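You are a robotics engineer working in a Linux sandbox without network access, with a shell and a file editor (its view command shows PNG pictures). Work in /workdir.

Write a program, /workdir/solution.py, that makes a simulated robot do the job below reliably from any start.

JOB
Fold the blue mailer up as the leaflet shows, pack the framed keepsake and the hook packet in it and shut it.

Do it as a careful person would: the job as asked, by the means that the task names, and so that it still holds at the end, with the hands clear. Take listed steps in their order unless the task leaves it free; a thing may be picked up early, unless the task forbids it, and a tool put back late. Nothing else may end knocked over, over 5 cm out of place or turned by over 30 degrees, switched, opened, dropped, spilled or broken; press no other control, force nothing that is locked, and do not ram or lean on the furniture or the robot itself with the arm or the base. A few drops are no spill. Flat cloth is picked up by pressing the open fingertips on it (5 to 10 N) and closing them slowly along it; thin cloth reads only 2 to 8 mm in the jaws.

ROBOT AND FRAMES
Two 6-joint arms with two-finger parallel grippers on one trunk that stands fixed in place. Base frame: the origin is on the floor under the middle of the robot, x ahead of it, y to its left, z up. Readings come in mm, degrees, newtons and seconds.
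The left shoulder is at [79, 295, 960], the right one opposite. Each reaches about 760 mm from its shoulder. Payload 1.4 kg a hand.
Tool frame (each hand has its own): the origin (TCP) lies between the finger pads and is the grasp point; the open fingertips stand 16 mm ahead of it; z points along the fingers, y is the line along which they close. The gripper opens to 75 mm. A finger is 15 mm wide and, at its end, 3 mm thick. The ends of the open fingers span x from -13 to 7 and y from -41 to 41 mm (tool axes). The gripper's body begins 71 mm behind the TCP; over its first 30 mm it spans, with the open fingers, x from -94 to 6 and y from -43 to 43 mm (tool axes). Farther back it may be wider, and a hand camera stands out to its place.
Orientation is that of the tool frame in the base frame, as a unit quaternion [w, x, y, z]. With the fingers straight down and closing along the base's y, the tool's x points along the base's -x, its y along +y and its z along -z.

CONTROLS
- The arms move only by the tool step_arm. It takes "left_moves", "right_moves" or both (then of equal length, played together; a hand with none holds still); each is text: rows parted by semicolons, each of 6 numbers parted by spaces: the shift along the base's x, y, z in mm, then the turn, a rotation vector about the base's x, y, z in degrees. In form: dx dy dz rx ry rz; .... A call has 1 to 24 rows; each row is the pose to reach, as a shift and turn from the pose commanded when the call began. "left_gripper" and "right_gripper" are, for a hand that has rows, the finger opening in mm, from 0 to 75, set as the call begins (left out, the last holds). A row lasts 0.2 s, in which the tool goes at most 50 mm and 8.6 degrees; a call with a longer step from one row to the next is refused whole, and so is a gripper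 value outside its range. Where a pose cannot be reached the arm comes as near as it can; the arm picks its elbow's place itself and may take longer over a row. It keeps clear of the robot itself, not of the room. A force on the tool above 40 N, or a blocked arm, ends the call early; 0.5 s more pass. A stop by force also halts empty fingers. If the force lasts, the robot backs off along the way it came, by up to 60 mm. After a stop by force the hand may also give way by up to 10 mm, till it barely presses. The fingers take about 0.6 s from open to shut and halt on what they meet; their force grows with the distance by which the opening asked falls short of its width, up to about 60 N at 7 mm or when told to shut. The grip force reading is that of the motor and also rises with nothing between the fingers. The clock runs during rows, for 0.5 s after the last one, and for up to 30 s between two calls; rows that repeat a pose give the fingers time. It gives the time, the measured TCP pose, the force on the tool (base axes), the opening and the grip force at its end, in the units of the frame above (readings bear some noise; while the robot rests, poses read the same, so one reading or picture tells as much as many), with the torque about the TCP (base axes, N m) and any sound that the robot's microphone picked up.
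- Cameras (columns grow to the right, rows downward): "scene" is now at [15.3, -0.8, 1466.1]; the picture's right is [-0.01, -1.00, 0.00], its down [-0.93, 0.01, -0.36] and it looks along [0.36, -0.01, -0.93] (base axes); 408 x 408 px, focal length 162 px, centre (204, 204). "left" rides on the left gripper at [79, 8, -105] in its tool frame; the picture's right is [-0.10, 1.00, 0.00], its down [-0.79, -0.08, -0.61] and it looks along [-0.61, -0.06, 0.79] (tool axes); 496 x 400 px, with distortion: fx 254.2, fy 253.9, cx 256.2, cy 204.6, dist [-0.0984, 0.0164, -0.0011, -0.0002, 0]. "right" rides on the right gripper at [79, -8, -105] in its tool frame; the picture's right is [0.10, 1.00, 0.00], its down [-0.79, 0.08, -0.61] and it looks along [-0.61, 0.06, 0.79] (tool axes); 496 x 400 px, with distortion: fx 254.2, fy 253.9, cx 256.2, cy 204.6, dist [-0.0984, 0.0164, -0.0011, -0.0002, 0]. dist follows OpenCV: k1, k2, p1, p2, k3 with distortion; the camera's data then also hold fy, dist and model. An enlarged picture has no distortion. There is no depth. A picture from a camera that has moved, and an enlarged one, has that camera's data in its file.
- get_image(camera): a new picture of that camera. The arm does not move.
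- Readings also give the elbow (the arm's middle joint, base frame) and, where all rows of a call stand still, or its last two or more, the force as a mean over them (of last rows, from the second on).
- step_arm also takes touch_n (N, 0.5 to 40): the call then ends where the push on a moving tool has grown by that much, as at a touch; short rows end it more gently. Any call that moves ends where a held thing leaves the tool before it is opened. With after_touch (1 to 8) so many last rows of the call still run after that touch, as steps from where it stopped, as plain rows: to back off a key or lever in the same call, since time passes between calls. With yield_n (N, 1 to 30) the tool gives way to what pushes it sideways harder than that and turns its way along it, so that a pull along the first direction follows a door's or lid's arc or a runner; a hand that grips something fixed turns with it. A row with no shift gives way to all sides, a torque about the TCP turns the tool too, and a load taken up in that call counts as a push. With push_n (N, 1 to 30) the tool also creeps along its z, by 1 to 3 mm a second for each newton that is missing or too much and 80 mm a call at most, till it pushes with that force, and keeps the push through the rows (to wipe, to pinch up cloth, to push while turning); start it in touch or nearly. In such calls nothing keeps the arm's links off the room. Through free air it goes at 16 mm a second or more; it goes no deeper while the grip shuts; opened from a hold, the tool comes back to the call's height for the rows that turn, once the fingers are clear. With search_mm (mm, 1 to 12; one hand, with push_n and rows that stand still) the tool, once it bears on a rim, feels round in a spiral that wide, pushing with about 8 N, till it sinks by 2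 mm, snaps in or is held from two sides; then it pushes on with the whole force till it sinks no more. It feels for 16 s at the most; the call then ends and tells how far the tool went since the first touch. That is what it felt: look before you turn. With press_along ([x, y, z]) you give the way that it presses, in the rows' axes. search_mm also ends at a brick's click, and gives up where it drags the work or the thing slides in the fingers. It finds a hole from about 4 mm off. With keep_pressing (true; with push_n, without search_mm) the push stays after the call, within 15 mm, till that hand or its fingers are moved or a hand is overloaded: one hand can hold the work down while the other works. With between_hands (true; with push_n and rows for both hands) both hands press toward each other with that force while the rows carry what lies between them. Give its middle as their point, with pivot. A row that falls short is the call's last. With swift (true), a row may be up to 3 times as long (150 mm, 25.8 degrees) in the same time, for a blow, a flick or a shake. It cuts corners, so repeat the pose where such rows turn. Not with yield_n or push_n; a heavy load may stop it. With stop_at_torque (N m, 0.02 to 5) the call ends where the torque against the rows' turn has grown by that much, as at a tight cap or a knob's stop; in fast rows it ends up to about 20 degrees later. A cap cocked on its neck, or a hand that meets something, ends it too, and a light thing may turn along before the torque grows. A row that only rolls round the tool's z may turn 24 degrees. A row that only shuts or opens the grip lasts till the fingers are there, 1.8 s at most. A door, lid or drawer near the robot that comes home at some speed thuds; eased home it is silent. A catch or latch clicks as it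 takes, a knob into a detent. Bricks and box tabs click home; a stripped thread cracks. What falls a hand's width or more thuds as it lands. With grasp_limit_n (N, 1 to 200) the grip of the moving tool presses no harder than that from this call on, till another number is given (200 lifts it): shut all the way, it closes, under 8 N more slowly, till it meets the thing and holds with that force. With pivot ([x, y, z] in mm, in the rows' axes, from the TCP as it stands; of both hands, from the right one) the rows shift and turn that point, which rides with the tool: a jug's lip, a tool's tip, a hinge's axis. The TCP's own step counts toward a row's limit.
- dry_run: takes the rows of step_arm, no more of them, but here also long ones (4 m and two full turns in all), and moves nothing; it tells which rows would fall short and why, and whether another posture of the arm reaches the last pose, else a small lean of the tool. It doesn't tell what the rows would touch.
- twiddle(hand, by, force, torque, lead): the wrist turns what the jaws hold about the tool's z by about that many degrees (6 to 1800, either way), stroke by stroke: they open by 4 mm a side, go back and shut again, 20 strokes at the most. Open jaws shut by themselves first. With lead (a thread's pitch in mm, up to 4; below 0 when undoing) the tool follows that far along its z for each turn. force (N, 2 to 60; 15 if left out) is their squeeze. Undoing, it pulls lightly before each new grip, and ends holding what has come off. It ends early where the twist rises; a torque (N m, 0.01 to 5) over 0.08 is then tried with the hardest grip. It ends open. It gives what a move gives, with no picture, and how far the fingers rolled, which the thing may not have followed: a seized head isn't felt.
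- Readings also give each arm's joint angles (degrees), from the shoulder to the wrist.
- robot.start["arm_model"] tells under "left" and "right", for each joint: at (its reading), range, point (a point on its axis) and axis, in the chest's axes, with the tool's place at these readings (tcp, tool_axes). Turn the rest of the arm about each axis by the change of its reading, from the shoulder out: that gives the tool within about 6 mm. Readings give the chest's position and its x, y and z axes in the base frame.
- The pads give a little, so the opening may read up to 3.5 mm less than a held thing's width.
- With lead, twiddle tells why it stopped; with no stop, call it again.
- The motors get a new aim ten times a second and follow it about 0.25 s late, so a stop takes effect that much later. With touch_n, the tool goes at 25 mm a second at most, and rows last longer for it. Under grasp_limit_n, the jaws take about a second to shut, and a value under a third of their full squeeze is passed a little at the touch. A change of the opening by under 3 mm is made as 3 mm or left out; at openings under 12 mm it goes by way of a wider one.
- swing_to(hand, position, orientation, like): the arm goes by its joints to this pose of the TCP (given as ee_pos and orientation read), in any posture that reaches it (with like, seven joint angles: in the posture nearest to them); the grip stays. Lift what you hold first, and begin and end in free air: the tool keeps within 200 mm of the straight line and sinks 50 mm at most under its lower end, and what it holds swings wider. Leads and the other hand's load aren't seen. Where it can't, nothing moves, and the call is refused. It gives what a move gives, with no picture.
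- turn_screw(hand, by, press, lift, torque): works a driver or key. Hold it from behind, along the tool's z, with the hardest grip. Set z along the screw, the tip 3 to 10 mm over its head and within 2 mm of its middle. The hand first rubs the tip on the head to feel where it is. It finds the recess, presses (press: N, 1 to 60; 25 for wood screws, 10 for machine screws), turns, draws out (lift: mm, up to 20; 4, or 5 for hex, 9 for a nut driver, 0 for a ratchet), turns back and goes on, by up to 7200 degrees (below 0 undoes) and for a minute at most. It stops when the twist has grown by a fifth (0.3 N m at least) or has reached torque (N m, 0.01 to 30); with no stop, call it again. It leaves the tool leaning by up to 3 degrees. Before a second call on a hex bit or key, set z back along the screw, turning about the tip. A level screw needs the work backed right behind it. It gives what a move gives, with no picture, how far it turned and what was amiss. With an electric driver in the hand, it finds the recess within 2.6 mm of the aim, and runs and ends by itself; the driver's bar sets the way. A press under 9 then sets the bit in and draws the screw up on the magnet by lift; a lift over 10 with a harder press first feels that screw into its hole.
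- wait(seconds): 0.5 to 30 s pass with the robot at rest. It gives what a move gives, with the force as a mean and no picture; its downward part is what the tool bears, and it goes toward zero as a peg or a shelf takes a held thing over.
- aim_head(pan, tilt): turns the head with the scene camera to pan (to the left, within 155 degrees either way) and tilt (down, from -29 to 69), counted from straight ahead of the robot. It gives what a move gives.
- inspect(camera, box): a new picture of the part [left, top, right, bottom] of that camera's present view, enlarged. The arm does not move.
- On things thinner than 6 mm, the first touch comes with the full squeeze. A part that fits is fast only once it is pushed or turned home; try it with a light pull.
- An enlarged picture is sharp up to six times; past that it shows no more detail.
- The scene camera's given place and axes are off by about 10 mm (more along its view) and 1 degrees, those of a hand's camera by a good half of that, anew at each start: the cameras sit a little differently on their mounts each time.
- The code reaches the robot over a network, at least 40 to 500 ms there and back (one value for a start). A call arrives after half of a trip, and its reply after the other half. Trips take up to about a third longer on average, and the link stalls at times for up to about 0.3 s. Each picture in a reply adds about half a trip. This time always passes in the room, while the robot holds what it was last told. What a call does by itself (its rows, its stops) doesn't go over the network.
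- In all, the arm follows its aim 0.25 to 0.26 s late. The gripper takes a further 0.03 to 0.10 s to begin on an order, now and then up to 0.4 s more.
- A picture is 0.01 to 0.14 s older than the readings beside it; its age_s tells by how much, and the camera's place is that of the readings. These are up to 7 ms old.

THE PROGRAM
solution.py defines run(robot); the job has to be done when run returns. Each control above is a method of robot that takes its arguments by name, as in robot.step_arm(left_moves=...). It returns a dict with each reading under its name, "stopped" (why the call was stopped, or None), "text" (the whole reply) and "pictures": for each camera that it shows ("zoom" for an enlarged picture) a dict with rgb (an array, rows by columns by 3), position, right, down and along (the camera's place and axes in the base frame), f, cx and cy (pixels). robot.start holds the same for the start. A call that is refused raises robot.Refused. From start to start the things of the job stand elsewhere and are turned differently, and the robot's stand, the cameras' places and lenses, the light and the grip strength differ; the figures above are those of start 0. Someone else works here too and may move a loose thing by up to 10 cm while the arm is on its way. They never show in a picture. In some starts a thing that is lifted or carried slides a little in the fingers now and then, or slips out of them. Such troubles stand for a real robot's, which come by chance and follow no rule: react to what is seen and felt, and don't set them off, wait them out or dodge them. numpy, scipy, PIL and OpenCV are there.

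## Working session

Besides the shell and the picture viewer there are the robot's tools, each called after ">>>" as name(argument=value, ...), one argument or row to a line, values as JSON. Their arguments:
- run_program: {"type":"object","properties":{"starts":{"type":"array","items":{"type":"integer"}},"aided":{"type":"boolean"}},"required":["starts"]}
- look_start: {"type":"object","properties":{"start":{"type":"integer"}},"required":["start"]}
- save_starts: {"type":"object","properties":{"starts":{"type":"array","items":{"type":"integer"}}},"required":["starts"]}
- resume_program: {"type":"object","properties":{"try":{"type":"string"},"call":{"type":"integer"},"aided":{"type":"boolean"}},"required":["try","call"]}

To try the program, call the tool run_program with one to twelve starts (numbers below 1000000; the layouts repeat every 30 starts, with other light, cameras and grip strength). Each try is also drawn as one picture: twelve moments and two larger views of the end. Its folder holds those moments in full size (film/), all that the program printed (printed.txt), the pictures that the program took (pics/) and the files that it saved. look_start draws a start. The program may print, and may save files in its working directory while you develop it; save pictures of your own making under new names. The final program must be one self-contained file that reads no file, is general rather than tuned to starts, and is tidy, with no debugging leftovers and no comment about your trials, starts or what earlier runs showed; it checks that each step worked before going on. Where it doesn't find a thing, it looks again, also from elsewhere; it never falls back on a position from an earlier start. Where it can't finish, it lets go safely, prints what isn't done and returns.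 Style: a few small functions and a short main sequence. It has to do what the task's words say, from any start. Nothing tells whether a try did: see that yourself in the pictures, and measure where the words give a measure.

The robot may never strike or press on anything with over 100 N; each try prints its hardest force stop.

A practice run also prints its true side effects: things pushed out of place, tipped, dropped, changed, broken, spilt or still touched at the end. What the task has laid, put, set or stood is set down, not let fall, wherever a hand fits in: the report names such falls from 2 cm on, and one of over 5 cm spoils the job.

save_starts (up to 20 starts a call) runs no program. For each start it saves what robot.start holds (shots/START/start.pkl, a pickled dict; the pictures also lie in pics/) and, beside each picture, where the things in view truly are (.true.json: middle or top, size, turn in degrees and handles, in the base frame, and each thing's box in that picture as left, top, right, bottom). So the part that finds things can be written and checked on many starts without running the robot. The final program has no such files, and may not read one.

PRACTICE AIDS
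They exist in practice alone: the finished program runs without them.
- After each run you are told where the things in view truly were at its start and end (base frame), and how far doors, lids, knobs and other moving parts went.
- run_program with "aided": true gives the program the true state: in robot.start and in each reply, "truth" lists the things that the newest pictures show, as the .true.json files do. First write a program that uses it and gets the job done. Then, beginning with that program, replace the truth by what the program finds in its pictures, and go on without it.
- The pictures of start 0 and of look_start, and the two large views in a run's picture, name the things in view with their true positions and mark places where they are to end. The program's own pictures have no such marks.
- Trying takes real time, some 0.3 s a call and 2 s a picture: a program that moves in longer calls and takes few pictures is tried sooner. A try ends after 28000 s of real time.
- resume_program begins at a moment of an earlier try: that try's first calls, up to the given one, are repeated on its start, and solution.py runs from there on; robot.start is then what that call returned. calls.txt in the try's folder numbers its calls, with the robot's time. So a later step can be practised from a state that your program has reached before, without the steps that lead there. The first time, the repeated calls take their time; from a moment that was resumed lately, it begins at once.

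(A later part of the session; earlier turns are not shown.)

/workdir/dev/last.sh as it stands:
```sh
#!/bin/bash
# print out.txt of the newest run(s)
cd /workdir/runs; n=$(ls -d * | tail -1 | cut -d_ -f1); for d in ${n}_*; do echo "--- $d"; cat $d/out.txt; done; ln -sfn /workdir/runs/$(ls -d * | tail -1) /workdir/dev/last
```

```bash
cd /workdir/dev; ./last.sh | cut -c1-260 | head -150; ls last/ last/pics | head -60
```

```text
--- 026_start6
#136 . | F=82 B=84 lbe=-6 rbe=-2 | r [  86.3 -196.3   96. ] e[-4.4  1.7 -4. ] F[-6  0  0] o0
#137 . | F=82 B=84 lbe=-6 rbe=-2 | r [  89.4 -136.1   36.1] e[-1.3  1.9  6.1] F[-1 -1  3] o0
#139 . | d(7 3 4) F=82 B=84 lbe=-6 rbe=118 | r [ 38.5 -75.3  35.2] e[ 0.6 -2.9 -0.4] F[-3 -5  2] o0
#140 held | d(7 3 4) F=82 B=84 lbe=-6 rbe=118 | r [ 37.7 -75.1  34.7] e[-0.2 -2.7 -0.8] F[-3 -5  2] o0
#141 . | d(7 3 4) F=82 B=83 lbe=-6 rbe=69 | r [  40.2 -169.3  106. ] e[0.6 2.7 0.7] F[ 0  2 -3] o0
#142 . | d(7 3 4) F=82 B=83 lbe=-6 rbe=69 | r [-105.9 -198.8   99.3] e[ 1.5 -0.8  2.5] F[ 1 -1  1] o0
#143 . | d(7 3 4) F=82 B=83 lbe=-6 rbe=69? | r [-113.9 -140.2   26.9] e[-6.4 -2.2  0.1] F[-2 -2  2] o0
#144 . | d(7 3 4) F=85 B=83 lbe=-6 rfe=84 rbe=69 | r [-38.8 -99.9  27.2] e[  0.3 -27.5  -9.2] F[ -2 -10   5] o0
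#145 held | d(7 3 4) F=82 B=83 lbe=-6 rfe=92 rbe=69 | r [-39.7 -99.   27.1] e[ -0.6 -26.6  -9.3] F[-1 -9  3] o0
#146 . | d(7 3 4) F=82 B=82 lbe=-6 rfe=52 rbe=69 | r [ -40.  -168.2  105.8] e[ 0.7  3.8 -0.3] F[ 0  1 -3] o0
#149 done | d(7 2 4) F=82 B=82? lbe=-6 rfe=52 rbe=69
#155 . | d(7 2 4) F=82 B=82 lbe=-6 rfe=52 rbe=69 | l [ 89.9 202.3  95.2] e[-0.8  4.3 -4.8] F[-9 -3  0] o0
#156 . | d(7 2 4) F=82 B=82 lbe=-6 rfe=52 rbe=69 | l [ 90.8 137.6  25. ] e[ 0.1 -0.4 -5. ] F[ 7  2 -3] o0
#158 . | d(15 -3 -1) F=82 B=77 lbe=114 lw=19 rfe=52 rbe=69 | l [41.3 78.9 34.8] e[ 3.4  6.5 -0.7] F[-4  3  2] o0
#159 held | d(15 -3 -1) F=82 B=77 lbe=115 lw=19 rfe=52 rbe=69 | l [41.6 78.3 35. ] e[ 3.7  5.9 -0.5] F[-5  3  3] o0
#160 . | d(15 -3 -1) F=82 B=77 lbe=67 lw=19 rfe=52 rbe=69 | l [ 41.9 174.4 105.1] e[ 2.3  2.4 -0.3] F[ 0 -1 -3] o0
#161 . | d(15 -3 -1) F=82 B=77 lbe=67 lw=19? rfe=52 rbe=69 | l [-109.4  197.7   98.2] e[-1.9 -0.3  1.5] F[ 4  4 -2] o0
#162 . | d(15 -3 -1) F=82 B=77 lbe=67? lw=19? rfe=52 rbe=69 | l [-104.9  137.5   28.8] e[ 2.6 -0.5  2.1] F[ 2  2 -2] o0
#163 . | d(15 -3 -1) F=72 B=77 lfe=150 lbe=67 lw=19 rfe=52 rbe=69 | l [-33.1  77.5  34.6] e[ 6.   5.1 -1.8] F[ 6  2 -3] o0
#164 held | d(15 -2 -1) F=72 B=77 lfe=149 lbe=67 lw=19 rfe=52 rbe=69 | l [-32.5  76.7  34.6] e[ 6.6  4.3 -1.8] F[ 5  1 -2] o0
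#165 . | d(15 -2 -1) F=70 B=77 lfe=88 lbe=67 lw=19 rfe=52 rbe=69 | l [-37.2 172.5 104.9] e[ 3.5  0.5 -1.3] F[ 2 -1 -3] o0
#168 done | d(15 -2 -1) F=70 B=77? lfe=88 lbe=67 lw=19 rfe=52 rbe=69
checkpoint 170
#171 . | F=70 B=77 lfe=88 lbe=67 lw=19 rfe=52 rbe=69 | l [-79.   35.9  66.3] e[-4.3  3.7 -4.4] F[0 1 2] o36
#173 . | F=70 B=77 lfe=88 lbe=67 lw=19 rfe=52 rbe=69 | l [-73.8  33.2  70.8] e[0.9 1.  0.1] F[ 0 -2 -3] o36
#174 . | F=70 B=77 lfe=88 lbe=67 lw=19 rfe=52 rbe=69 | l [-75.   31.8  41.1] e[-0.3 -0.4  2.4] F[ 0 -1  3] o36
#175 . | d(3 1 0) F=71 B=77 lfe=88 lbe=67 lw=19 rfe=52 rbe=69 | l [-72.7  30.5  41.5] e[ 2.  -1.7  2.8] F[-2  2  2] o2
#176 . | d(1 -28 1) tilt 44 z 72 F=70 B=74 lfe=88 lbe=67 lw=19 rfe=68 rbe=71 ro=44 | l [-74.4 -36.2 124.6] e[ 0.3 -1.5  1.7] F[-3  6  2] o2 p[ 0  0 -2]
#177 held | d(1 -28 1) tilt 44 z 72 F=70 B=74 lfe=88 lbe=67 lw=19 rfe=68 rbe=71 ro=44 | l [-74.5 -36.2 124.7] e[ 0.2 -1.5  1.8] F[-3  8  2] o2 p[ 0  0 -2]
#179 . | d(3 -3 0) F=70 B=74 lfe=88 lbe=67 lw=19 rfe=52 rbe=68 ro=22 | l [-71.7  28.8  42.1] e[ 3.  -3.4  3.4] F[ 3 -4  0] o2
#180 . | d(4 27 0) tilt 45 z 73 F=70 B=72 lfe=87 lbe=70 lo=45 lw=19 rfe=52 rbe=68 ro=22 | l [-71.9  79.2  79.4] e[ 2.8 -1.1  2. ] F[ 0 -1  4] o2 p[ 0  0 -2]
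#181 held | d(4 27 0) tilt 45 z 73 F=70 B=72 lfe=87 lbe=70 lo=45 lw=19 rfe=52 rbe=68 ro=22 | l [-71.8  79.3  79.4] e[ 2.9 -1.   2. ] F[ 0 -1  5] o2 p[ 0  0 -2]
#183 . | d(3 1 0) F=70 B=72 lfe=87 lbe=67 lo=22 lw=19 rfe=52 rbe=68 ro=22 | l [-73.2  31.7  41.7] e[ 1.5 -0.5  3. ] F[-2  4  1] o2
#184 . | d(3 1 0) F=70 B=72 lfe=87 lbe=67 lo=22 lw=19 rfe=52 rbe=68 ro=22 | l [-74.3  32.6  40.6] e[0.4 0.4 1.9] F[-3  5  1] o30
#185 . | d(3 1 0) F=70 B=72 lfe=87 lbe=67 lo=22 lw=19 rfe=52? rbe=68? ro=22? | l [-10.4 242.2 170.7] e[-0.4  2.2  0.7] F[-6 -2 -2] o30
186
real 232 s
last/:
calls.txt
film
film.png
log.pkl
out.txt
pics
printed.txt
s0.pkl
s0.png
s1.pkl
s1.png
s2.pkl
s2.png
s3.pkl
s3.png
solution.py
states.pkl

last/pics:
167_zoom.json
167_zoom.png
213_zoom.json
213_zoom.png
222_zoom.json
222_zoom.png
227_zoom.json
227_zoom.png
231_zoom.json
231_zoom.png
```

```bash
cd /workdir/dev; wc -l *.py; cat p0.py p1.py
```

```text
   76 base.py
   85 cal.py
   30 cal2.py
   42 cal3.py
   87 dev.py
   25 e1.py
   32 e10.py
   15 e11.py
   30 e12.py
   14 e13.py
   18 e14.py
   45 e15.py
   36 e16.py
   25 e17.py
   28 e18.py
   15 e19.py
   20 e2.py
   28 e3.py
   28 e4.py
   20 e5.py
   20 e6.py
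   15 e7.py
   12 e8.py
   22 e9.py
   22 fr.py
   95 geo.py
   53 kin.py
    3 lib.py
   35 model.py
   16 mont.py
   91 p0.py
  228 p1.py
   65 p2.py
  217 p3.py
   34 p4.py
   72 p5.py
   56 p6.py
   20 plan.py
 1775 total
"""Fold the blue roll-end mailer, pack the keepsake and the hook packet, and shut the lid.

Lengths are in mm, angles in degrees, forces in N.  The mailer's own frame has its origin on the table under the middle
of the floor panel, u (x) toward the lid and v (y) to the left.
"""
import cv2
import numpy as np
from scipy import ndimage
from scipy.optimize import least_squares
from scipy.spatial.transform import Rotation

TABLE = 740.0
SIDES = {'left': 1, 'right': -1}
DOWN = np.diag([-1.0, 1.0, -1.0])
TIP = np.array([-1.0, 0.0, 16.0])


class GiveUp(Exception):
    """A step could not be completed."""


# ---------------------------------------------------------------- geometry

def rot(x=0.0, y=0.0, z=0.0):
    return cv2.Rodrigues(np.radians(np.array([x, y, z], float)))[0]


def turn_of(R):
    return Rotation.from_matrix(R).as_rotvec(degrees=True)


def pose(R=np.eye(3), p=(0, 0, 0)):
    T = np.eye(4)
    T[:3, :3], T[:3, 3] = R, p
    return T


def apply(T, points):
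    return np.asarray(points, float) @ T[:3, :3].T + T[:3, 3]


def inv(T):
    return pose(T[:3, :3].T, -T[:3, :3].T @ T[:3, 3])


def about(point, axis, angle):
    R = rot(*np.multiply(axis, angle))
    return pose(R, point - R @ point)


def flat_pose(x, y, yaw):
    return pose(rot(z=yaw), (x, y, TABLE))


def nudge(x):
    """A small pose change from three shifts and three turns."""
    return pose(rot(*x[3:6]), x[:3])


def square(R):
    U, _, V = np.linalg.svd(R)
    return U @ V


def unit(v):
    return np.asarray(v, float) / np.linalg.norm(v)


def sind(a):
    return np.sin(np.radians(a))


def cosd(a):
    return np.cos(np.radians(a))


def between(A, B, t):
    """The tool pose a share t of the way from A to B, with the fingertips on a straight line."""
    R = rot(*turn_of(B[:3, :3] @ A[:3, :3].T) * t) @ A[:3, :3]
    return pose(R, (1 - t) * apply(A, TIP) + t * apply(B, TIP) - R @ TIP)


def gap(A, B):
    """Distance of the fingertips and angle between two tool poses."""
    return np.linalg.norm(apply(A, TIP) - apply(B, TIP)), np.linalg.norm(turn_of(A[:3, :3] @ B[:3, :3].T))


def read_pose(reading, side):
    w, x, y, z = reading[side + '_orientation']
    return pose(Rotation.from_quat([x, y, z, w]).as_matrix(), reading[side + '_ee_pos'])


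# ---------------------------------------------------------------- arms

JOINTS = [0, 1, 3, 4, 5, 6]
LINK_KG = np.array([0, 1.47, 0.98, 0.47, 0.4, 0.7])
SAG = np.array([0, 0.075, 0.05, 0.2, 0.15, 0])            # degrees per N m of weight
PLAY = np.array([0, 0, 0, 0.12, 0.08, 0.2])               # degrees, taken up by the weight
STIFFNESS = np.array([1.4, 1.4, 1.4, 0.19, 0.19, 0.19])   # N m per degree
FRICTION = np.array([0.25, 1.1, 0.8, 0.65, 0.65, 0.8])    # degrees by which a moving joint trails
SLOWNESS = np.array([0, 0, 0, 0.6, 0.6, 0.6])             # rows by which a joint lags behind the others


class Arm:
    """Kinematics of one arm: as the motors report it, and as calibrated."""

    def __init__(self, start, side):
        model = start['arm_model'][side]
        chest = pose(square(np.array(start['chest axes']).T), start['chest position'])
        self.side = side
        self.zero = np.array(model['at'])[JOINTS]
        self.low, self.high = np.array(model['range'])[JOINTS].T
        self.points = apply(chest, np.array(model['point'])[JOINTS])
        self.axes = np.array([chest[:3, :3] @ unit(model['axis'][j]) for j in JOINTS])
        self.tool = chest @ pose(square(np.array(model['tool_axes']).T), model['tcp'])
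        self.offset, self.stand, self.mount = np.zeros(6), np.eye(4), np.eye(4)
        self.trail, self.heading = {1: FRICTION.copy(), -1: FRICTION.copy()}, np.zeros(6)
        self.q, self.command, self.goal, self.push = self.zero, self.tool, self.tool, np.zeros(6)
        self.opening = start[side + '_opening']

    def chain(self, q):
        """Nominal tool pose, and a point on and the direction of each joint axis."""
        T, points, axes = np.eye(4), [], []
        for point, axis, angle in zip(self.points, self.axes, q - self.zero):
            points.append(apply(T, point))
            axes.append(T[:3, :3] @ axis)
            T = T @ about(point, axis, angle)
        return T @ self.tool, np.array(points), np.array(axes)

    def sag(self, q):
        T, p, axes = self.chain(q)
        centres = np.array([p[0], (p[1] + p[2]) / 2, (p[2] + p[3]) / 2, p[4], p[5], apply(T, (-40, 0, -85))])
        lever = np.array([LINK_KG[j:] @ (centres[j:] - p[j]) for j in range(6)])
        torque = (axes * np.cross(lever, (0, 0, -9.81e-3))).sum(1)
        return SAG * torque + PLAY * np.tanh(torque / [0.03, 0.03, 0.03, 0.03, 0.03, 0.002])

    def true(self, q=None):
        q = self.q if q is None else q
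        return self.stand @ self.chain(q + self.offset + self.sag(q))[0]

    def jacobian(self, q):
        """Nominal tool pose; fingertip shift (mm) and tool turn (degrees) per degree of each joint."""
        T, points, axes = self.chain(q)
        return T, np.vstack([np.radians(np.cross(axes, apply(T, TIP) - points)).T, axes.T])

    def nominal_joints(self, T, q, shift=0.0, margin=0.0):
        """Joint angles for a pose.  Out of reach, the fingertips keep their place and the orientation gives way."""
        low, high = self.low + margin, self.high - margin
        low[2] += 3 * margin
        weight = np.array([1, 1, 1, 0.15, 0.15, 0.15])
        q = np.clip(q, low, high)
        for _ in range(60):
            A, J = self.jacobian(q + shift)
            error = weight * np.r_[apply(T, TIP) - apply(A, TIP), turn_of(T[:3, :3] @ A[:3, :3].T)]
            J = weight[:, None] * J
            for _ in range(3):
                step = np.linalg.solve(J.T @ J + (2e-4 + 3e-3 * np.linalg.norm(error)) * np.eye(6), J.T @ error)
                stuck = ((q <= low) & (step < 0)) | ((q >= high) & (step > 0))
                if not stuck.any():
                    break
                J[:, stuck] = 0
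            size = np.abs(step).max()
            q = np.clip(q + step * min(1, 15 / (size + 1e-9)), low, high)
            if size < 0.01:
                break
        return q

    def joints_for(self, T, q=None):
        """Motor angles that put the true tool at T."""
        q = self.q if q is None else q
        for _ in range(2):
            q = self.nominal_joints(inv(self.stand) @ T, q, self.offset + self.sag(q), margin=3.0)
        return q

    def update(self, reading):
        self.q = self.nominal_joints(read_pose(reading, self.side), np.array(reading[self.side + '_joint angles'])[JOINTS])
        self.opening = reading[self.side + '_opening']

    def lead(self):
        """Degrees by which each joint's command has to run ahead against its friction."""
        return self.heading * np.where(self.heading > 0, self.trail[1], self.trail[-1])

    def learn_friction(self):
        """Correct the lead by what the free arm has missed its goal by."""
        miss = self.heading * (self.joints_for(self.goal) - self.q)
        for way, trail in self.trail.items():
            trail[:] = np.clip(trail + miss * (self.heading == way), -0.5, FRICTION + 1.5)

    def lack(self):
        """The further force at the fingertips that would bring them to their goal."""
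        J = self.jacobian(self.q)[1][:3]
        softness = np.degrees(J / STIFFNESS @ J.T) / 1000
        return np.linalg.solve(softness + 0.3 * np.eye(3), apply(self.goal, TIP) - apply(self.true(), TIP))

    def commands(self, path, push):
        """Poses to command so that the soft, sticky joints follow the path, with a force and moment at the fingertips."""
        joints, out = [self.q], []
        for T in path:
            joints.append(self.joints_for(T, joints[-1]))
        last = self.q
        for q, ahead, force in zip(joints[1:], joints[2:] + joints[-1:], push):
            give = self.jacobian(q)[1].T @ np.r_[np.degrees(force[:3]), force[3:]] / 1000 * (1 / STIFFNESS + SAG)
            moving = np.abs(q - last) > 0.08
            self.heading, last = np.where(moving, np.sign(q - last), self.heading), np.where(moving, q, last)
            q = q + give + self.lead() + SLOWNESS * (ahead - q)
            out.append(self.chain(np.clip(q, self.low + 0.3, self.high - 0.3))[0])
        return out


class Rig:
    """The robot: both arms, the cameras and what is known of the mailer."""

    def __init__(self, robot):
        self.robot = robot
        self.reading = robot.start
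        self.arms = {side: Arm(robot.start, side) for side in SIDES}
        self.head_fix = np.eye(4)
        self.head_view = robot.start['pictures']['scene']
        self.box = None
        self.angles = {}

    def call(self, name, **arguments):
        reply = getattr(self.robot, name)(**arguments)
        if 'left_ee_pos' in reply:
            self.reading = reply
            for arm in self.arms.values():
                arm.update(reply)
        return reply

    def send(self, commands, **options):
        """Play commanded poses, split into rows of a length that is allowed."""
        rows = {side: [] for side in commands}
        last = {side: self.arms[side].command for side in commands}
        for step in zip(*commands.values()):
            step = dict(zip(commands, step))
            sizes = [max(np.linalg.norm(T[:3, 3] - last[s][:3, 3]) / 44, gap(T, last[s])[1] / 8) for s, T in step.items()]
            count = int(max(sizes)) + 1
            for side, T in step.items():
                rows[side] += [between(last[side], T, (i + 1) / count) for i in range(count)]
            last = step
        for first in range(0, len(rows[side]), 24):
            for side, poses in rows.items():
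                arm, poses = self.arms[side], poses[first:first + 24]
                moves = [np.r_[T[:3, 3] - arm.command[:3, 3], turn_of(T[:3, :3] @ arm.command[:3, :3].T)] for T in poses]
                options[side + '_moves'] = '; '.join(' '.join('%.3f' % x for x in move) for move in moves)
                arm.command = poses[-1]
            reply = self.call('step_arm', **options)
            if reply['stopped'] or 'out of reach' in reply['text']:
                for side in SIDES if reply['stopped'] else rows:
                    self.resync(side)
                return False
        return True

    def resync(self, side):
        """Make the place where a hand has come to rest its commanded pose."""
        arm = self.arms[side]
        arm.command, arm.goal, arm.push = read_pose(self.reading, side), arm.true(), np.zeros(6)
        try:
            self.call('swing_to', hand=side, position=self.reading[side + '_ee_pos'],
                      orientation=self.reading[side + '_orientation'], like=self.reading[side + '_joint angles'])
        except self.robot.Refused:
            pass

    def move(self, left=None, right=None, pace=20, grip=None, push=None, hold=0, rows=1, **options):
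        """Take one or both tools through true poses, by at most `pace` mm a row.

        grip and push map a side to its finger opening and to the force that it is to exert.
        """
        ways = {side: way if isinstance(way, list) else [way]
                for side, way in (('left', left), ('right', right)) if way is not None}
        for side, opening in (grip or {}).items():
            options[side + '_gripper'] = opening
            ways.setdefault(side, [self.arms[side].goal])
        legs = max(len(way) for way in ways.values())
        ways = {side: [self.arms[side].goal] + way + way[-1:] * (legs - len(way)) for side, way in ways.items()}
        counts = [int(max(max(d / pace, a / pace * 5) for d, a in (gap(w[i], w[i + 1]) for w in ways.values()))) + 1
                  for i in range(legs)]
        counts[-1] += max(0, rows - sum(counts))
        commands = {}
        for side, way in ways.items():
            arm = self.arms[side]
            path = [between(way[i], way[i + 1], (k + 1) / n) for i, n in enumerate(counts) for k in range(n)]
            force = np.r_[(push or {}).get(side, ()), np.zeros(6)][:6]
            commands[side] = arm.commands(path, np.linspace(np.r_[arm.push, 0, 0, 0][:6], force, len(path) + 1)[1:])
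            commands[side] += commands[side][-1:] * hold
            arm.goal, arm.push = way[-1], force
        return self.send(commands, **options)

    def force_through(self, side, way, forces=None, most=12, **options):
        """Follow a way against a load: at each pose, push harder by what the fingertips have fallen short."""
        arm, extra = self.arms[side], np.zeros(3)
        for T, force in zip(way, np.zeros((len(way), 3)) if forces is None else forces):
            self.move(push={side: force + extra}, hold=1, **{side: T}, **options)
            extra += 0.8 * arm.lack()
            extra *= min(1, most / np.linalg.norm(extra))

    def settle(self, *sides, within=1.0):
        """Bring free hands right onto their goals."""
        self.call('wait', seconds=0.5)
        for _ in range(3):
            off = {side: arm.goal for side in sides for arm in [self.arms[side]] if gap(arm.true(), arm.goal)[0] > within}
            if not off:
                return
            for side in off:
                self.arms[side].learn_friction()
            self.move(hold=2, **off)

    def swing(self, pace=7, **targets):
        """Go to joint angles in free air."""
        count = int(max(np.abs(q - self.arms[side].q).max() for side, q in targets.items()) / pace) + 1
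        commands = {}
        for side, q in targets.items():
            arm = self.arms[side]
            arm.heading = np.sign(q - arm.q)
            commands[side] = [arm.chain(arm.q + (q - arm.q) * (i + 1) / count + arm.lead())[0]
                              for i in range(count)]
            arm.goal = arm.true(q)
        return self.send(commands)
```

```bash
cd /workdir/dev; cat p2.py p3.py p4.py p5.py p6.py
```

```text
# ---------------------------------------------------------------- the mailer

CARD = 2.8


def mirrored(half):
    """Close an outline given for the left half of the blank."""
    return half + [(u, -v) for u, v in reversed(half)]


def blank_panels():
    """name -> (parent panel, point on the crease, crease axis, outline in the flat blank)."""
    notch = [(-121.5 + 10.5 * cosd(a), 10.5 * sind(a)) for a in (15, 45, 90)]
    corner = [(276.5 + 20 * sind(a), 67 + 20 * cosd(a)) for a in (0, 30, 60, 90)]
    panels = {'floor': (None, (0, 0), (0, 0), mirrored([(-61.5, 103.2), (61.5, 103.2)])),
              'front': ('floor', (-61.5, 0), (0, 1), mirrored(notch + [(-121.5, 100), (-61.5, 100)])),
              'back': ('floor', (61.5, 0), (0, -1), mirrored([(61.5, 100), (122.5, 100)])),
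              'lid': ('back', (122.5, 0), (0, -1), mirrored([(122.5, 92), (242.5, 92)])),
              'tuck': ('lid', (242.5, 0), (0, -1), mirrored([(242.5, 87)] + corner))}
    ear = [(64, 100), (64, 152), (68.5, 157), (103.5, 157), (118, 131), (119.5, 100)]
    wing = [(124.5, 92), (126, 101), (134, 114), (147, 126), (175, 143.5), (217, 143.5), (235.5, 92)]
    paired = {'front ear': ('front', 100, [(-u, v) for u, v in ear]),
              'back ear': ('back', 100, ear),
              'outer': ('floor', 103.2, [(-62, 103.2), (-62, 164.3), (62, 164.3), (62, 103.2)]),
              'rim': ('outer', 164.3, [(-58, 164.3), (-58, 171), (58, 171), (58, 164.3)]),
              'inner': ('rim', 171, [(-58, 171), (-55, 229.8), (55, 229.8), (58, 171)]),
              'wing': ('lid', 92, wing)}
    for side, s in SIDES.items():
        for name, (parent, at, outline) in paired.items():
            parent = f'{side} {parent}' if parent in paired else parent
            panels[f'{side} {name}'] = (parent, (0, s * at), (s, 0), [(u, s * v) for u, v in outline])
    return panels


PANELS = blank_panels()
SLOTS = [[(t * u, s * v) for u, v in ((19, 94.5), (45, 94.5), (45, 99), (19, 99))] for s in (1, -1) for t in (1, -1)]


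def panel_frames(box, angles):
    """name -> transform from flat-blank coordinates (z = 0 in the middle of the card) to the base frame."""
    frames = {}
    for name, (parent, at, axis, _) in PANELS.items():
        if parent is None:
            frames[name] = box @ pose(p=(0, 0, CARD / 2))
        else:
            frames[name] = frames[parent] @ about(np.array([*at, 0.0]), (*axis, 0), angles.get(name, 0))
    return frames


def blank_mask(per_mm, reach=340, yaw=0):
    """The flat blank drawn from above, rows along x and columns along y, the floor panel in the middle."""
    mask = np.zeros((int(2 * reach * per_mm),) * 2, np.uint8)
    for outline, value in [(panel[3], 1) for panel in PANELS.values()] + [(slot, 0) for slot in SLOTS]:
        points = (np.array(outline) @ rot(z=yaw)[:2, :2].T + reach) * per_mm
        cv2.fillPoly(mask, [np.round(points[:, ::-1] * 16).astype(np.int32)], value, shift=4)
    return mask


def outline_field():
    """A function that gives the signed distance of points from the flat blank's outline."""
    mask = blank_mask(4)
    field = ((ndimage.distance_transform_edt(1 - mask) - ndimage.distance_transform_edt(mask)) / 4 + 0.12).astype(np.float32)
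    return lambda p: ndimage.map_coordinates(field, (p[:, :2].T + 340) * 4, order=1, mode='nearest', output=float)


# ---------------------------------------------------------------- cameras

class View:
    """A picture with its lens and the camera's pose."""

    def __init__(self, picture):
        self.rgb = picture['rgb']
        self.K = np.array([[picture['f'], 0, picture['cx']], [0, picture.get('fy', picture['f']), picture['cy']], [0, 0, 1]])
        self.dist = np.array(picture.get('dist', np.zeros(5)), float)
        self.pose = pose(square(np.array([picture['right'], picture['down'], picture['along']]).T), picture['position'])

    def project(self, points, camera=None):
        """Pixel coordinates, with whole numbers at the middle of pixels."""
        p = apply(inv(self.pose if camera is None else camera), points)
        xy = p[..., :2] / np.maximum(p[..., 2:], 5)
        r2 = np.minimum((xy ** 2).sum(-1, keepdims=True), 3)
        xy = xy * (1 + self.dist[0] * r2 + self.dist[1] * r2 ** 2)
        return xy * self.K.diagonal()[:2] + self.K[:2, 2] - 0.5

    def rays(self, pixels):
        """Directions in the camera's own axes, of length one along its view."""
        xy = cv2.undistortPointsIter(np.reshape(np.add(pixels, 0.5), (-1, 1, 2)), self.K, self.dist * [1, 1, 0, 0, 0],
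                                     None, None, (3, 30, 1e-9))
        return np.c_[xy.reshape(-1, 2), np.ones(len(xy))]

    def from_above(self, corner, size, per_mm, z):
        """The picture laid onto a level plane, rows along x and columns along y."""
        x, y = np.meshgrid(*(corner[i] + np.arange(int(size[i] * per_mm)) / per_mm for i in (0, 1)), indexing='ij')
        pixels = self.project(np.dstack([x, y, np.full_like(x, z)])).astype(np.float32)
        return cv2.remap(self.rgb, pixels, None, cv2.INTER_LINEAR)


def on_plane(camera, rays, z):
    """Where rays meet the level plane at z, and how far that is along the view."""
    directions = rays @ camera[:3, :3].T
    depth = (z - camera[2, 3]) / np.minimum(directions[:, 2], -0.05)
    return camera[:3, 3] + depth[:, None] * directions, depth


def head_view(rig, around=None, radius=200):
    """A picture of the scene camera, enlarged round a point if one is given."""
    if around is None:
        rig.head_view = rig.call('get_image', camera='scene')['pictures']['scene']
        view = View(rig.head_view)
    else:
        whole = View(rig.head_view)
        half = np.clip(whole.K[0, 0] * radius / apply(inv(whole.pose), around)[2], 34, 200)
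        x, y = np.clip(whole.project(around), half, whole.rgb.shape[0] - half)
        box = [int(round(c)) for c in (x - half, y - half, x + half, y + half)]
        view = View(rig.call('inspect', camera='scene', box=box)['pictures']['zoom'])
    view.pose = view.pose @ rig.head_fix
    return view


def hand_view(rig, side):
    """A picture of a hand's camera, posed by the calibrated arm."""
    arm = rig.arms[side]
    view = View(rig.call('get_image', camera=side)['pictures'][side])
    view.q, view.seat = arm.q, inv(read_pose(rig.reading, side)) @ view.pose
    view.pose = arm.true() @ view.seat @ arm.mount
    return view


def blue_mask(rgb):
    smooth = cv2.GaussianBlur(rgb.astype(np.float32), (0, 0), 0.7)
    red, blue = smooth[..., 0], smooth[..., 2]
    return ((blue - red) / (blue + red + 10) > 0.22).astype(np.uint8)


def blank_edge(view):
    """Rays to the border of the largest blue patch, where it meets something lighter."""
    smooth = cv2.GaussianBlur(view.rgb.astype(np.float32), (0, 0), 0.7)
    count, labels, stats, _ = cv2.connectedComponentsWithStats(blue_mask(view.rgb))
    if count < 2:
        return np.zeros((0, 3))
    patch = (labels == 1 + np.argmax(stats[1:, 4])).astype(np.uint8)
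    points = np.vstack([c[:, 0] for c in cv2.findContours(patch, cv2.RETR_LIST, cv2.CHAIN_APPROX_NONE)[0]])[::3]
    soft = cv2.GaussianBlur(patch.astype(np.float32), (0, 0), 2)
    normals = -np.dstack([cv2.Sobel(soft, -1, 1, 0), cv2.Sobel(soft, -1, 0, 1)])[points[:, 1], points[:, 0]]
    strength = np.linalg.norm(normals, axis=1)
    keep = (strength > 0.9) & (points > 6).all(1) & (points < np.array(patch.shape[::-1]) - 7).all(1)
    if not keep.any():
        return np.zeros((0, 3))
    points, normals = points[keep], normals[keep] / strength[keep, None]
    steps = np.arange(-5, 6.01, 0.25)
    across = cv2.remap(smooth, (points[:, None] + steps[:, None] * normals[:, None]).astype(np.float32), None, cv2.INTER_LINEAR)
    blueness = across[..., 2] - across[..., 0]
    first = np.argmax(blueness < 0.5 * blueness[:, :4].mean(1, keepdims=True), axis=1)
    keep = (first > 4) & (across[:, -1, 0] > 1.8 * across[:, 0, 0])
    if not keep.any():
        return np.zeros((0, 3))
    return view.rays((points + (steps[first] - 0.125)[:, None] * normals)[keep])


def find_blank(rig):
    """Rough pose of the flat blank from the whole scene picture, or None."""
    corner, per_mm = np.array([-200, -800]), 0.2
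    blue = blue_mask(head_view(rig).from_above(corner, (1400, 1700), per_mm, TABLE)).astype(np.float32)
    best = (0.7, None)
    for yaw in range(-180, 180, 3):
        mask = blank_mask(per_mm, yaw=yaw)
        ring = cv2.dilate(mask, np.ones((7, 7), np.uint8)) - mask
        _, score, _, (column, row) = cv2.minMaxLoc(cv2.matchTemplate(blue, mask - ring.astype(np.float32), cv2.TM_CCORR))
        if score / mask.sum() > best[0]:
            best = (score / mask.sum(), (*(corner + 340 + np.array([row, column]) / per_mm), yaw))
    return best[1]


def finger_points(views):
    """Rays to the two open fingertips, which stay dark in all of a hand's pictures, with their places on the tool."""
    light = np.max([view.rgb.max(2) for view in views], axis=0).astype(np.float32)
    found = []
    for point in ((6.9, -38.6, 16), (6.9, 38.6, 16)):
        x, y = np.round(views[0].project(point, views[0].seat)).astype(int) - 35
        window = cv2.resize(light[y:y + 70, x:x + 70], None, fx=4, fy=4, interpolation=cv2.INTER_CUBIC)
        level = (np.percentile(window, 3) + np.percentile(window[:40], 30)) / 2
        _, labels, stats, _ = cv2.connectedComponentsWithStats((window < level).astype(np.uint8))
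        finger = 1 + np.argmax(stats[1:, 4])
        top = stats[finger, 1]
        if 2 < top < 250:
            column = np.nonzero(labels[top + 8] == finger)[0].mean() + 0.5
            found.append((views[0].rays([x + column / 4 - 0.5, y + top / 4 - 0.5])[0], np.array(point)))
    return found


# ---------------------------------------------------------------- calibration

def park(rig, *sides):
    """Swing arms out of the scene camera's way."""
    rig.swing(**{side: np.array([-40.0, 10, 105, 60, 90, -20]) for side in sides or SIDES})


def viewing_joints(arm, box, count=9):
    """Postures that show the blank to the hand's camera from well-spread directions, in a short order."""
    s, rng, found = SIDES[arm.side], np.random.default_rng(0), []
    for _ in range(1500):
        q = rng.uniform([-10, 5, 30, -40, 50, -70], [65, 75, 135, 70, 130, 100])
        T = arm.true(q)
        camera, along = apply(inv(box) @ T, (79, 0, -105)), (inv(box) @ T)[:3, :3] @ (-0.61, 0, 0.79)
        spot = camera - along * camera[2] / min(along[2], -0.01)
        if (820 < T[2, 3] < 910 and T[2, 2] < -0.5 and along[2] < -0.45 and 150 < camera[2] < 290 and s * T[1, 3] > -120
                and apply(inv(box), T[:3, 3])[0] < 190 and abs(spot[0] - 60) < 150 and abs(spot[1]) < 170):
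            found.append(q)
    if len(found) < count:
        raise GiveUp(f'the {arm.side} hand cannot get a view of the mailer')
    found, chosen = np.array(found), [found[0]]
    while len(chosen) < count:
        chosen.append(found[np.argmax(np.min([np.linalg.norm((found - q) * [2, 2, 1, 1, 1.5, 0.7], axis=1) for q in chosen], 0))])
    order = [arm.q]
    while chosen:
        order.append(chosen.pop(int(np.argmin([np.abs(q - order[-1]).max() for q in chosen]))))
    return order[1:]


def fit_calibration(rig, place, hand_views, scene_view):
    """Fit joint offsets, camera mounts and the blank's pose to the blank's outline.  Returns the share that fits."""
    distance = outline_field()
    edges = {view: blank_edge(view) for view in [scene_view] + sum(hand_views.values(), [])}
    bent = {view: view.q + rig.arms[side].sag(view.q) for side, views in hand_views.items() for view in views}
    fingers = {side: finger_points(views) for side, views in hand_views.items()}
    arm_spread = [1.0, 2, 2, 2.5, 2.5, 2.5] + [6, 6, 9, 0.6, 0.6, 0.6] + [1.5, 1.5, 0.7, 0.4, 0.4]
    spread = np.array([30, 30, 3] + [10, 10, 20, 1, 1, 1] + arm_spread * 2)

    def unpack(x):
        for arm, part in zip(rig.arms.values(), x[9:].reshape(2, -1)):
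            arm.offset, arm.mount = part[:6], nudge(part[6:12])
            arm.stand = pose(p=part[12:15]) @ about(arm.points[0], (*part[15:], 0), 1)
        rig.box, rig.head_fix = flat_pose(*(place + x[:3])), nudge(x[3:9])

    def misfit(view, camera):
        points, depth = on_plane(inv(rig.box) @ camera, edges[view], CARD)
        return distance(points) / depth * view.K[0, 0]

    def residuals(x):
        unpack(x)
        parts = [misfit(scene_view, scene_view.pose @ rig.head_fix)]
        for side, views in hand_views.items():
            arm = rig.arms[side]
            parts += [misfit(v, arm.stand @ arm.chain(bent[v] + arm.offset)[0] @ v.seat @ arm.mount) for v in views]
            for ray, point in fingers[side]:
                seen = apply(inv(views[0].seat @ arm.mount), point)
                parts.append(np.tile(254 * (seen / seen[2] - ray)[:2], 25))
        return np.concatenate(parts + [np.tile(x / spread, 9)])

    x = np.zeros(len(spread))
    for scale in (20, 6, 2, 1):
        fit = least_squares(residuals, x, loss='cauchy', f_scale=scale, x_scale=spread, max_nfev=12)
        x = fit.x
    unpack(x)
    return np.mean(np.abs(fit.fun) < 2)


def calibrate(rig):
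    """Find the blank and, with it as the pattern, learn where the hands and cameras truly are."""
    for arm in rig.arms.values():
        arm.command = arm.goal = read_pose(rig.reading, arm.side)
    rig.move(grip={'left': 75, 'right': 75})
    park(rig)
    for pan, tilt in ((5, 62), (25, 55), (-20, 55), (5, 62)):
        rig.call('aim_head', pan=pan, tilt=tilt)
        rig.head_fix = np.eye(4)
        place = find_blank(rig)
        if place is None:
            continue
        box, views = flat_pose(*place), {}
        for side, arm in rig.arms.items():
            views[side] = []
            for q in viewing_joints(arm, box):
                rig.swing(**{side: q})
                rig.call('wait', seconds=0.5)
                views[side].append(hand_view(rig, side))
            park(rig, side)
        if fit_calibration(rig, np.array(place), views, head_view(rig, apply(box, (80, 0, 0)), 300)) > 0.8:
            return
    raise GiveUp('the flat mailer was not found')


# ---------------------------------------------------------------- basic moves

CORNER = np.array([5.0, 0.0, 16.0])   # the fingertips' foremost corner when the hand leans toward its camera


def hand(yaw=0.0, roll=0.0, pitch=0.0):
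    """Fingers down, then leaned back by pitch and to the right by roll, then turned by yaw."""
    return rot(z=yaw) @ rot(x=roll) @ rot(y=-pitch) @ DOWN


def tool(rig, place, R, point=TIP):
    """The tool pose with one of its points at a place in the mailer's frame."""
    return rig.box @ pose(R, np.asarray(place, float) - R @ point)


def raised(T, height):
    return pose(p=(0, 0, height)) @ T


def hold_down(rig, side, place, R, force=30, opening=30):
    """Press the fingertips on the mailer and leave them there."""
    on = tool(rig, (*place, CARD), R, CORNER)
    rig.move(grip={side: opening}, pace=40, grasp_limit_n=200, **{side: [raised(on, 120), raised(on, 12)]})
    rig.settle(side, within=2)
    rig.move(push={side: (0, 0, -4)}, pace=6, **{side: on})
    rig.move(push={side: (0, 0, -force)}, rows=4, **{side: on})


def let_up(rig, side, height=120):
    """Take the pressure off, then lift the hand."""
    goal = rig.arms[side].goal
    rig.move(rows=3, **{side: goal})
    rig.move(pace=30, **{side: [raised(goal, 10), raised(goal, height)]})


# ---------------------------------------------------------------- working on a crease

APEX = 5.0   # tool x of the fingertips' foremost corner


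class Crease:
    """A hand at work on one crease.  Places are (out, up): along the unfolded flap and off its inner face."""

    def __init__(self, rig, side, name, along, length, flip=False):
        self.rig, self.side, self.arm, self.name = rig, side, rig.arms[side], name
        self.parent, at, axis, _ = PANELS[name]
        self.length, self.sign = length, -1 if flip else 1
        self.local = pose(np.array([(*axis, 0), (-axis[1], axis[0], 0), (0, 0, 1)], float).T, (*(at + along * np.abs(axis)), 0))

    def frame(self, **angles):
        return panel_frames(self.rig.box, {**self.rig.angles, **angles})[self.parent] @ self.local

    def tool(self, place, tilt, pitch, finger=0.0, **angles):
        """The tool pose with a point between the fingertips, `finger` mm toward the outer one, at a place.

        Tilt leans the hand over the parent panel, pitch leans it toward its camera.
        """
        R = rot(x=tilt) @ rot(z=90 - 90 * self.sign) @ rot(y=-pitch) @ DOWN
        return self.frame(**angles) @ pose(R, (0, *place) - R @ (APEX, self.sign * finger, 16))

    def pressing(self, force, opening=0.0):
        """Force and moment for pressing the inner fingertip on the table."""
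        force = np.array([0, 0, -force])
        return {self.side: np.r_[force, np.cross(-self.frame()[:3, 1] * opening / 2, force)]}

    def move(self, way, opening=None, **options):
        return self.rig.move(grip=None if opening is None else {self.side: opening}, **{self.side: way}, **options)

    def prise(self, pitch, press, squeeze, tilts):
        """Lever a flat flap up by its edge with one finger, while the other presses beside the crease."""
        wide = min(self.length + 14, 74)
        foot = np.array([self.length + 6 - wide, CARD / 2])

        def at(tilt, opening, height=0.0):
            return self.tool(foot + (0, height), tilt, pitch, -opening / 2)

        self.move([at(-2.5, wide, 110), at(-2.5, wide, 8)], wide, pace=40)
        self.rig.settle(self.side)
        self.move(at(-2.5, wide, -1), push=self.pressing(4), pace=4)
        self.move(at(-2.5, wide), push=self.pressing(press), rows=4)
        self.move(at(-2.5, wide - 6), 0, push=self.pressing(press), grasp_limit_n=squeeze, hold=5)
        for tilt in tilts:
            if self.arm.opening < self.length - 15:
                break
            self.move(at(tilt, self.arm.opening), push=self.pressing(press, self.arm.opening), hold=12 * (tilt == tilts[-1]))
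        held = self.arm.opening > self.length - 15
        self.move(at(tilt, wide), wide, push=self.pressing(8, wide), grasp_limit_n=200, hold=1)
        self.move(at(tilt, wide, 12))
        return held

    def edge(self, angle, short=0.0):
        return (self.length - short) * np.array([cosd(angle), sind(angle)])

    def take(self, rest, tilt, pitch, depth, grip):
        """Close the fingers on a flap that stands `rest` degrees open, which turns it into line with them."""
        def at(angle, opening):
            return self.tool(self.edge(angle) - depth * np.array([-sind(tilt), cosd(tilt)]), tilt, pitch, opening / 2)

        wide = min(74, depth / np.tan(np.radians(rest - tilt)) + 20)
        outside = self.tool(self.edge(rest) + (8, 0) - depth * np.array([-sind(tilt), cosd(tilt)]), tilt, pitch, wide / 2)
        self.move([self.tool(self.edge(rest) + (25, 25), tilt, pitch, wide / 2), outside], wide, pace=25)
        for opening in (45, 30, 18, 10):
            if opening < wide - 12:
                self.move(at(tilt + np.degrees(np.arctan2(depth, opening - CARD)), opening), opening, push=self.pressing(3), rows=2)
        self.move(at(tilt + 90, CARD), 0, push=self.pressing(3), grasp_limit_n=grip, hold=4)

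# ---------------------------------------------------------------- folding

OTHER = {'left': 'right', 'right': 'left'}


def aside(rig, side):
    """A tool pose well clear of the mailer, beside it."""
    s = SIDES[side]
    return tool(rig, (-10, 240 * s, 170), hand(0, -s * 25, 15))


def hold_floor(rig, side):
    s = SIDES[side]
    hold_down(rig, side, (-10, 32 * s), hand(0, -s * 10, 22), 22, 0)


def push_ear(rig, side, wall, peak):
    """Sweep an ear round with the shut fingers, far enough past square that it stays square."""
    s, t, name = SIDES[side], 1 if wall == 'back' else -1, f'{side} {wall} ear'
    stages, rolls, pitches = {'front': ([0, 45, 140], [25, 25, 25], [5, 10, 12]),
                              'back': ([0, 45, 90, 140], [45, 40, 30, 25], [5, 24, 33, 37])}[wall]

    def at(angle, behind=7, outward=0, up=0):
        place = apply(panel_frames(np.eye(4), {**rig.angles, name: angle})[name], (t * 93, s * 138, -behind))
        R = hand(0, -s * np.interp(angle, stages, rolls), np.interp(angle, stages, pitches))
        return tool(rig, place + (0, s * outward, up), R)

    first, room = min(rig.angles.get(name, 0), 70), {'front': 42, 'back': 26}[wall]
    rig.move(grip={side: 0}, pace=40, **{side: [aside(rig, side), at(first, room, 60, 70)]})
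    rig.move(**{side: [at(first, room, 40, 5), at(first, room)]})
    rig.move(pace=10, **{side: [at(a) for a in np.linspace(first, peak, 9)]})
    rig.call('wait', seconds=8); show(rig, 'held', side)
    rig.move(**{side: [at(a) for a in (115, 85, 60)] + [at(60, 15, 40, 70)]})


def grab_front(rig):
    """Pinch the standing front wall with the left hand."""
    crease = Crease(rig, 'left', 'front', 38, 60, flip=True)
    angle = rig.angles['front']
    grasp = crease.tool(crease.edge(angle, 22), angle - 90, 15)
    crease.move([aside(rig, 'left'), raised(grasp, 90), raised(grasp, 32)], 36, pace=40, grasp_limit_n=200)
    rig.settle('left', within=2)
    crease.move(grasp, pace=12)
    crease.move(grasp, 0, hold=3)
    return inv(rig.box) @ grasp


def let_go_front(rig):
    rig.move(grip={'left': 30}, hold=2)
    rig.move(left=[raised(rig.arms['left'].goal, 90), aside(rig, 'left')], pace=30)


def rolled(rig, edge, angle):
    """The mailer's pose when it is tipped sideways about the line v = edge."""
    return rig.box @ about(np.array([0, edge, 0.0]), (-np.sign(edge), 0, 0), angle)
```

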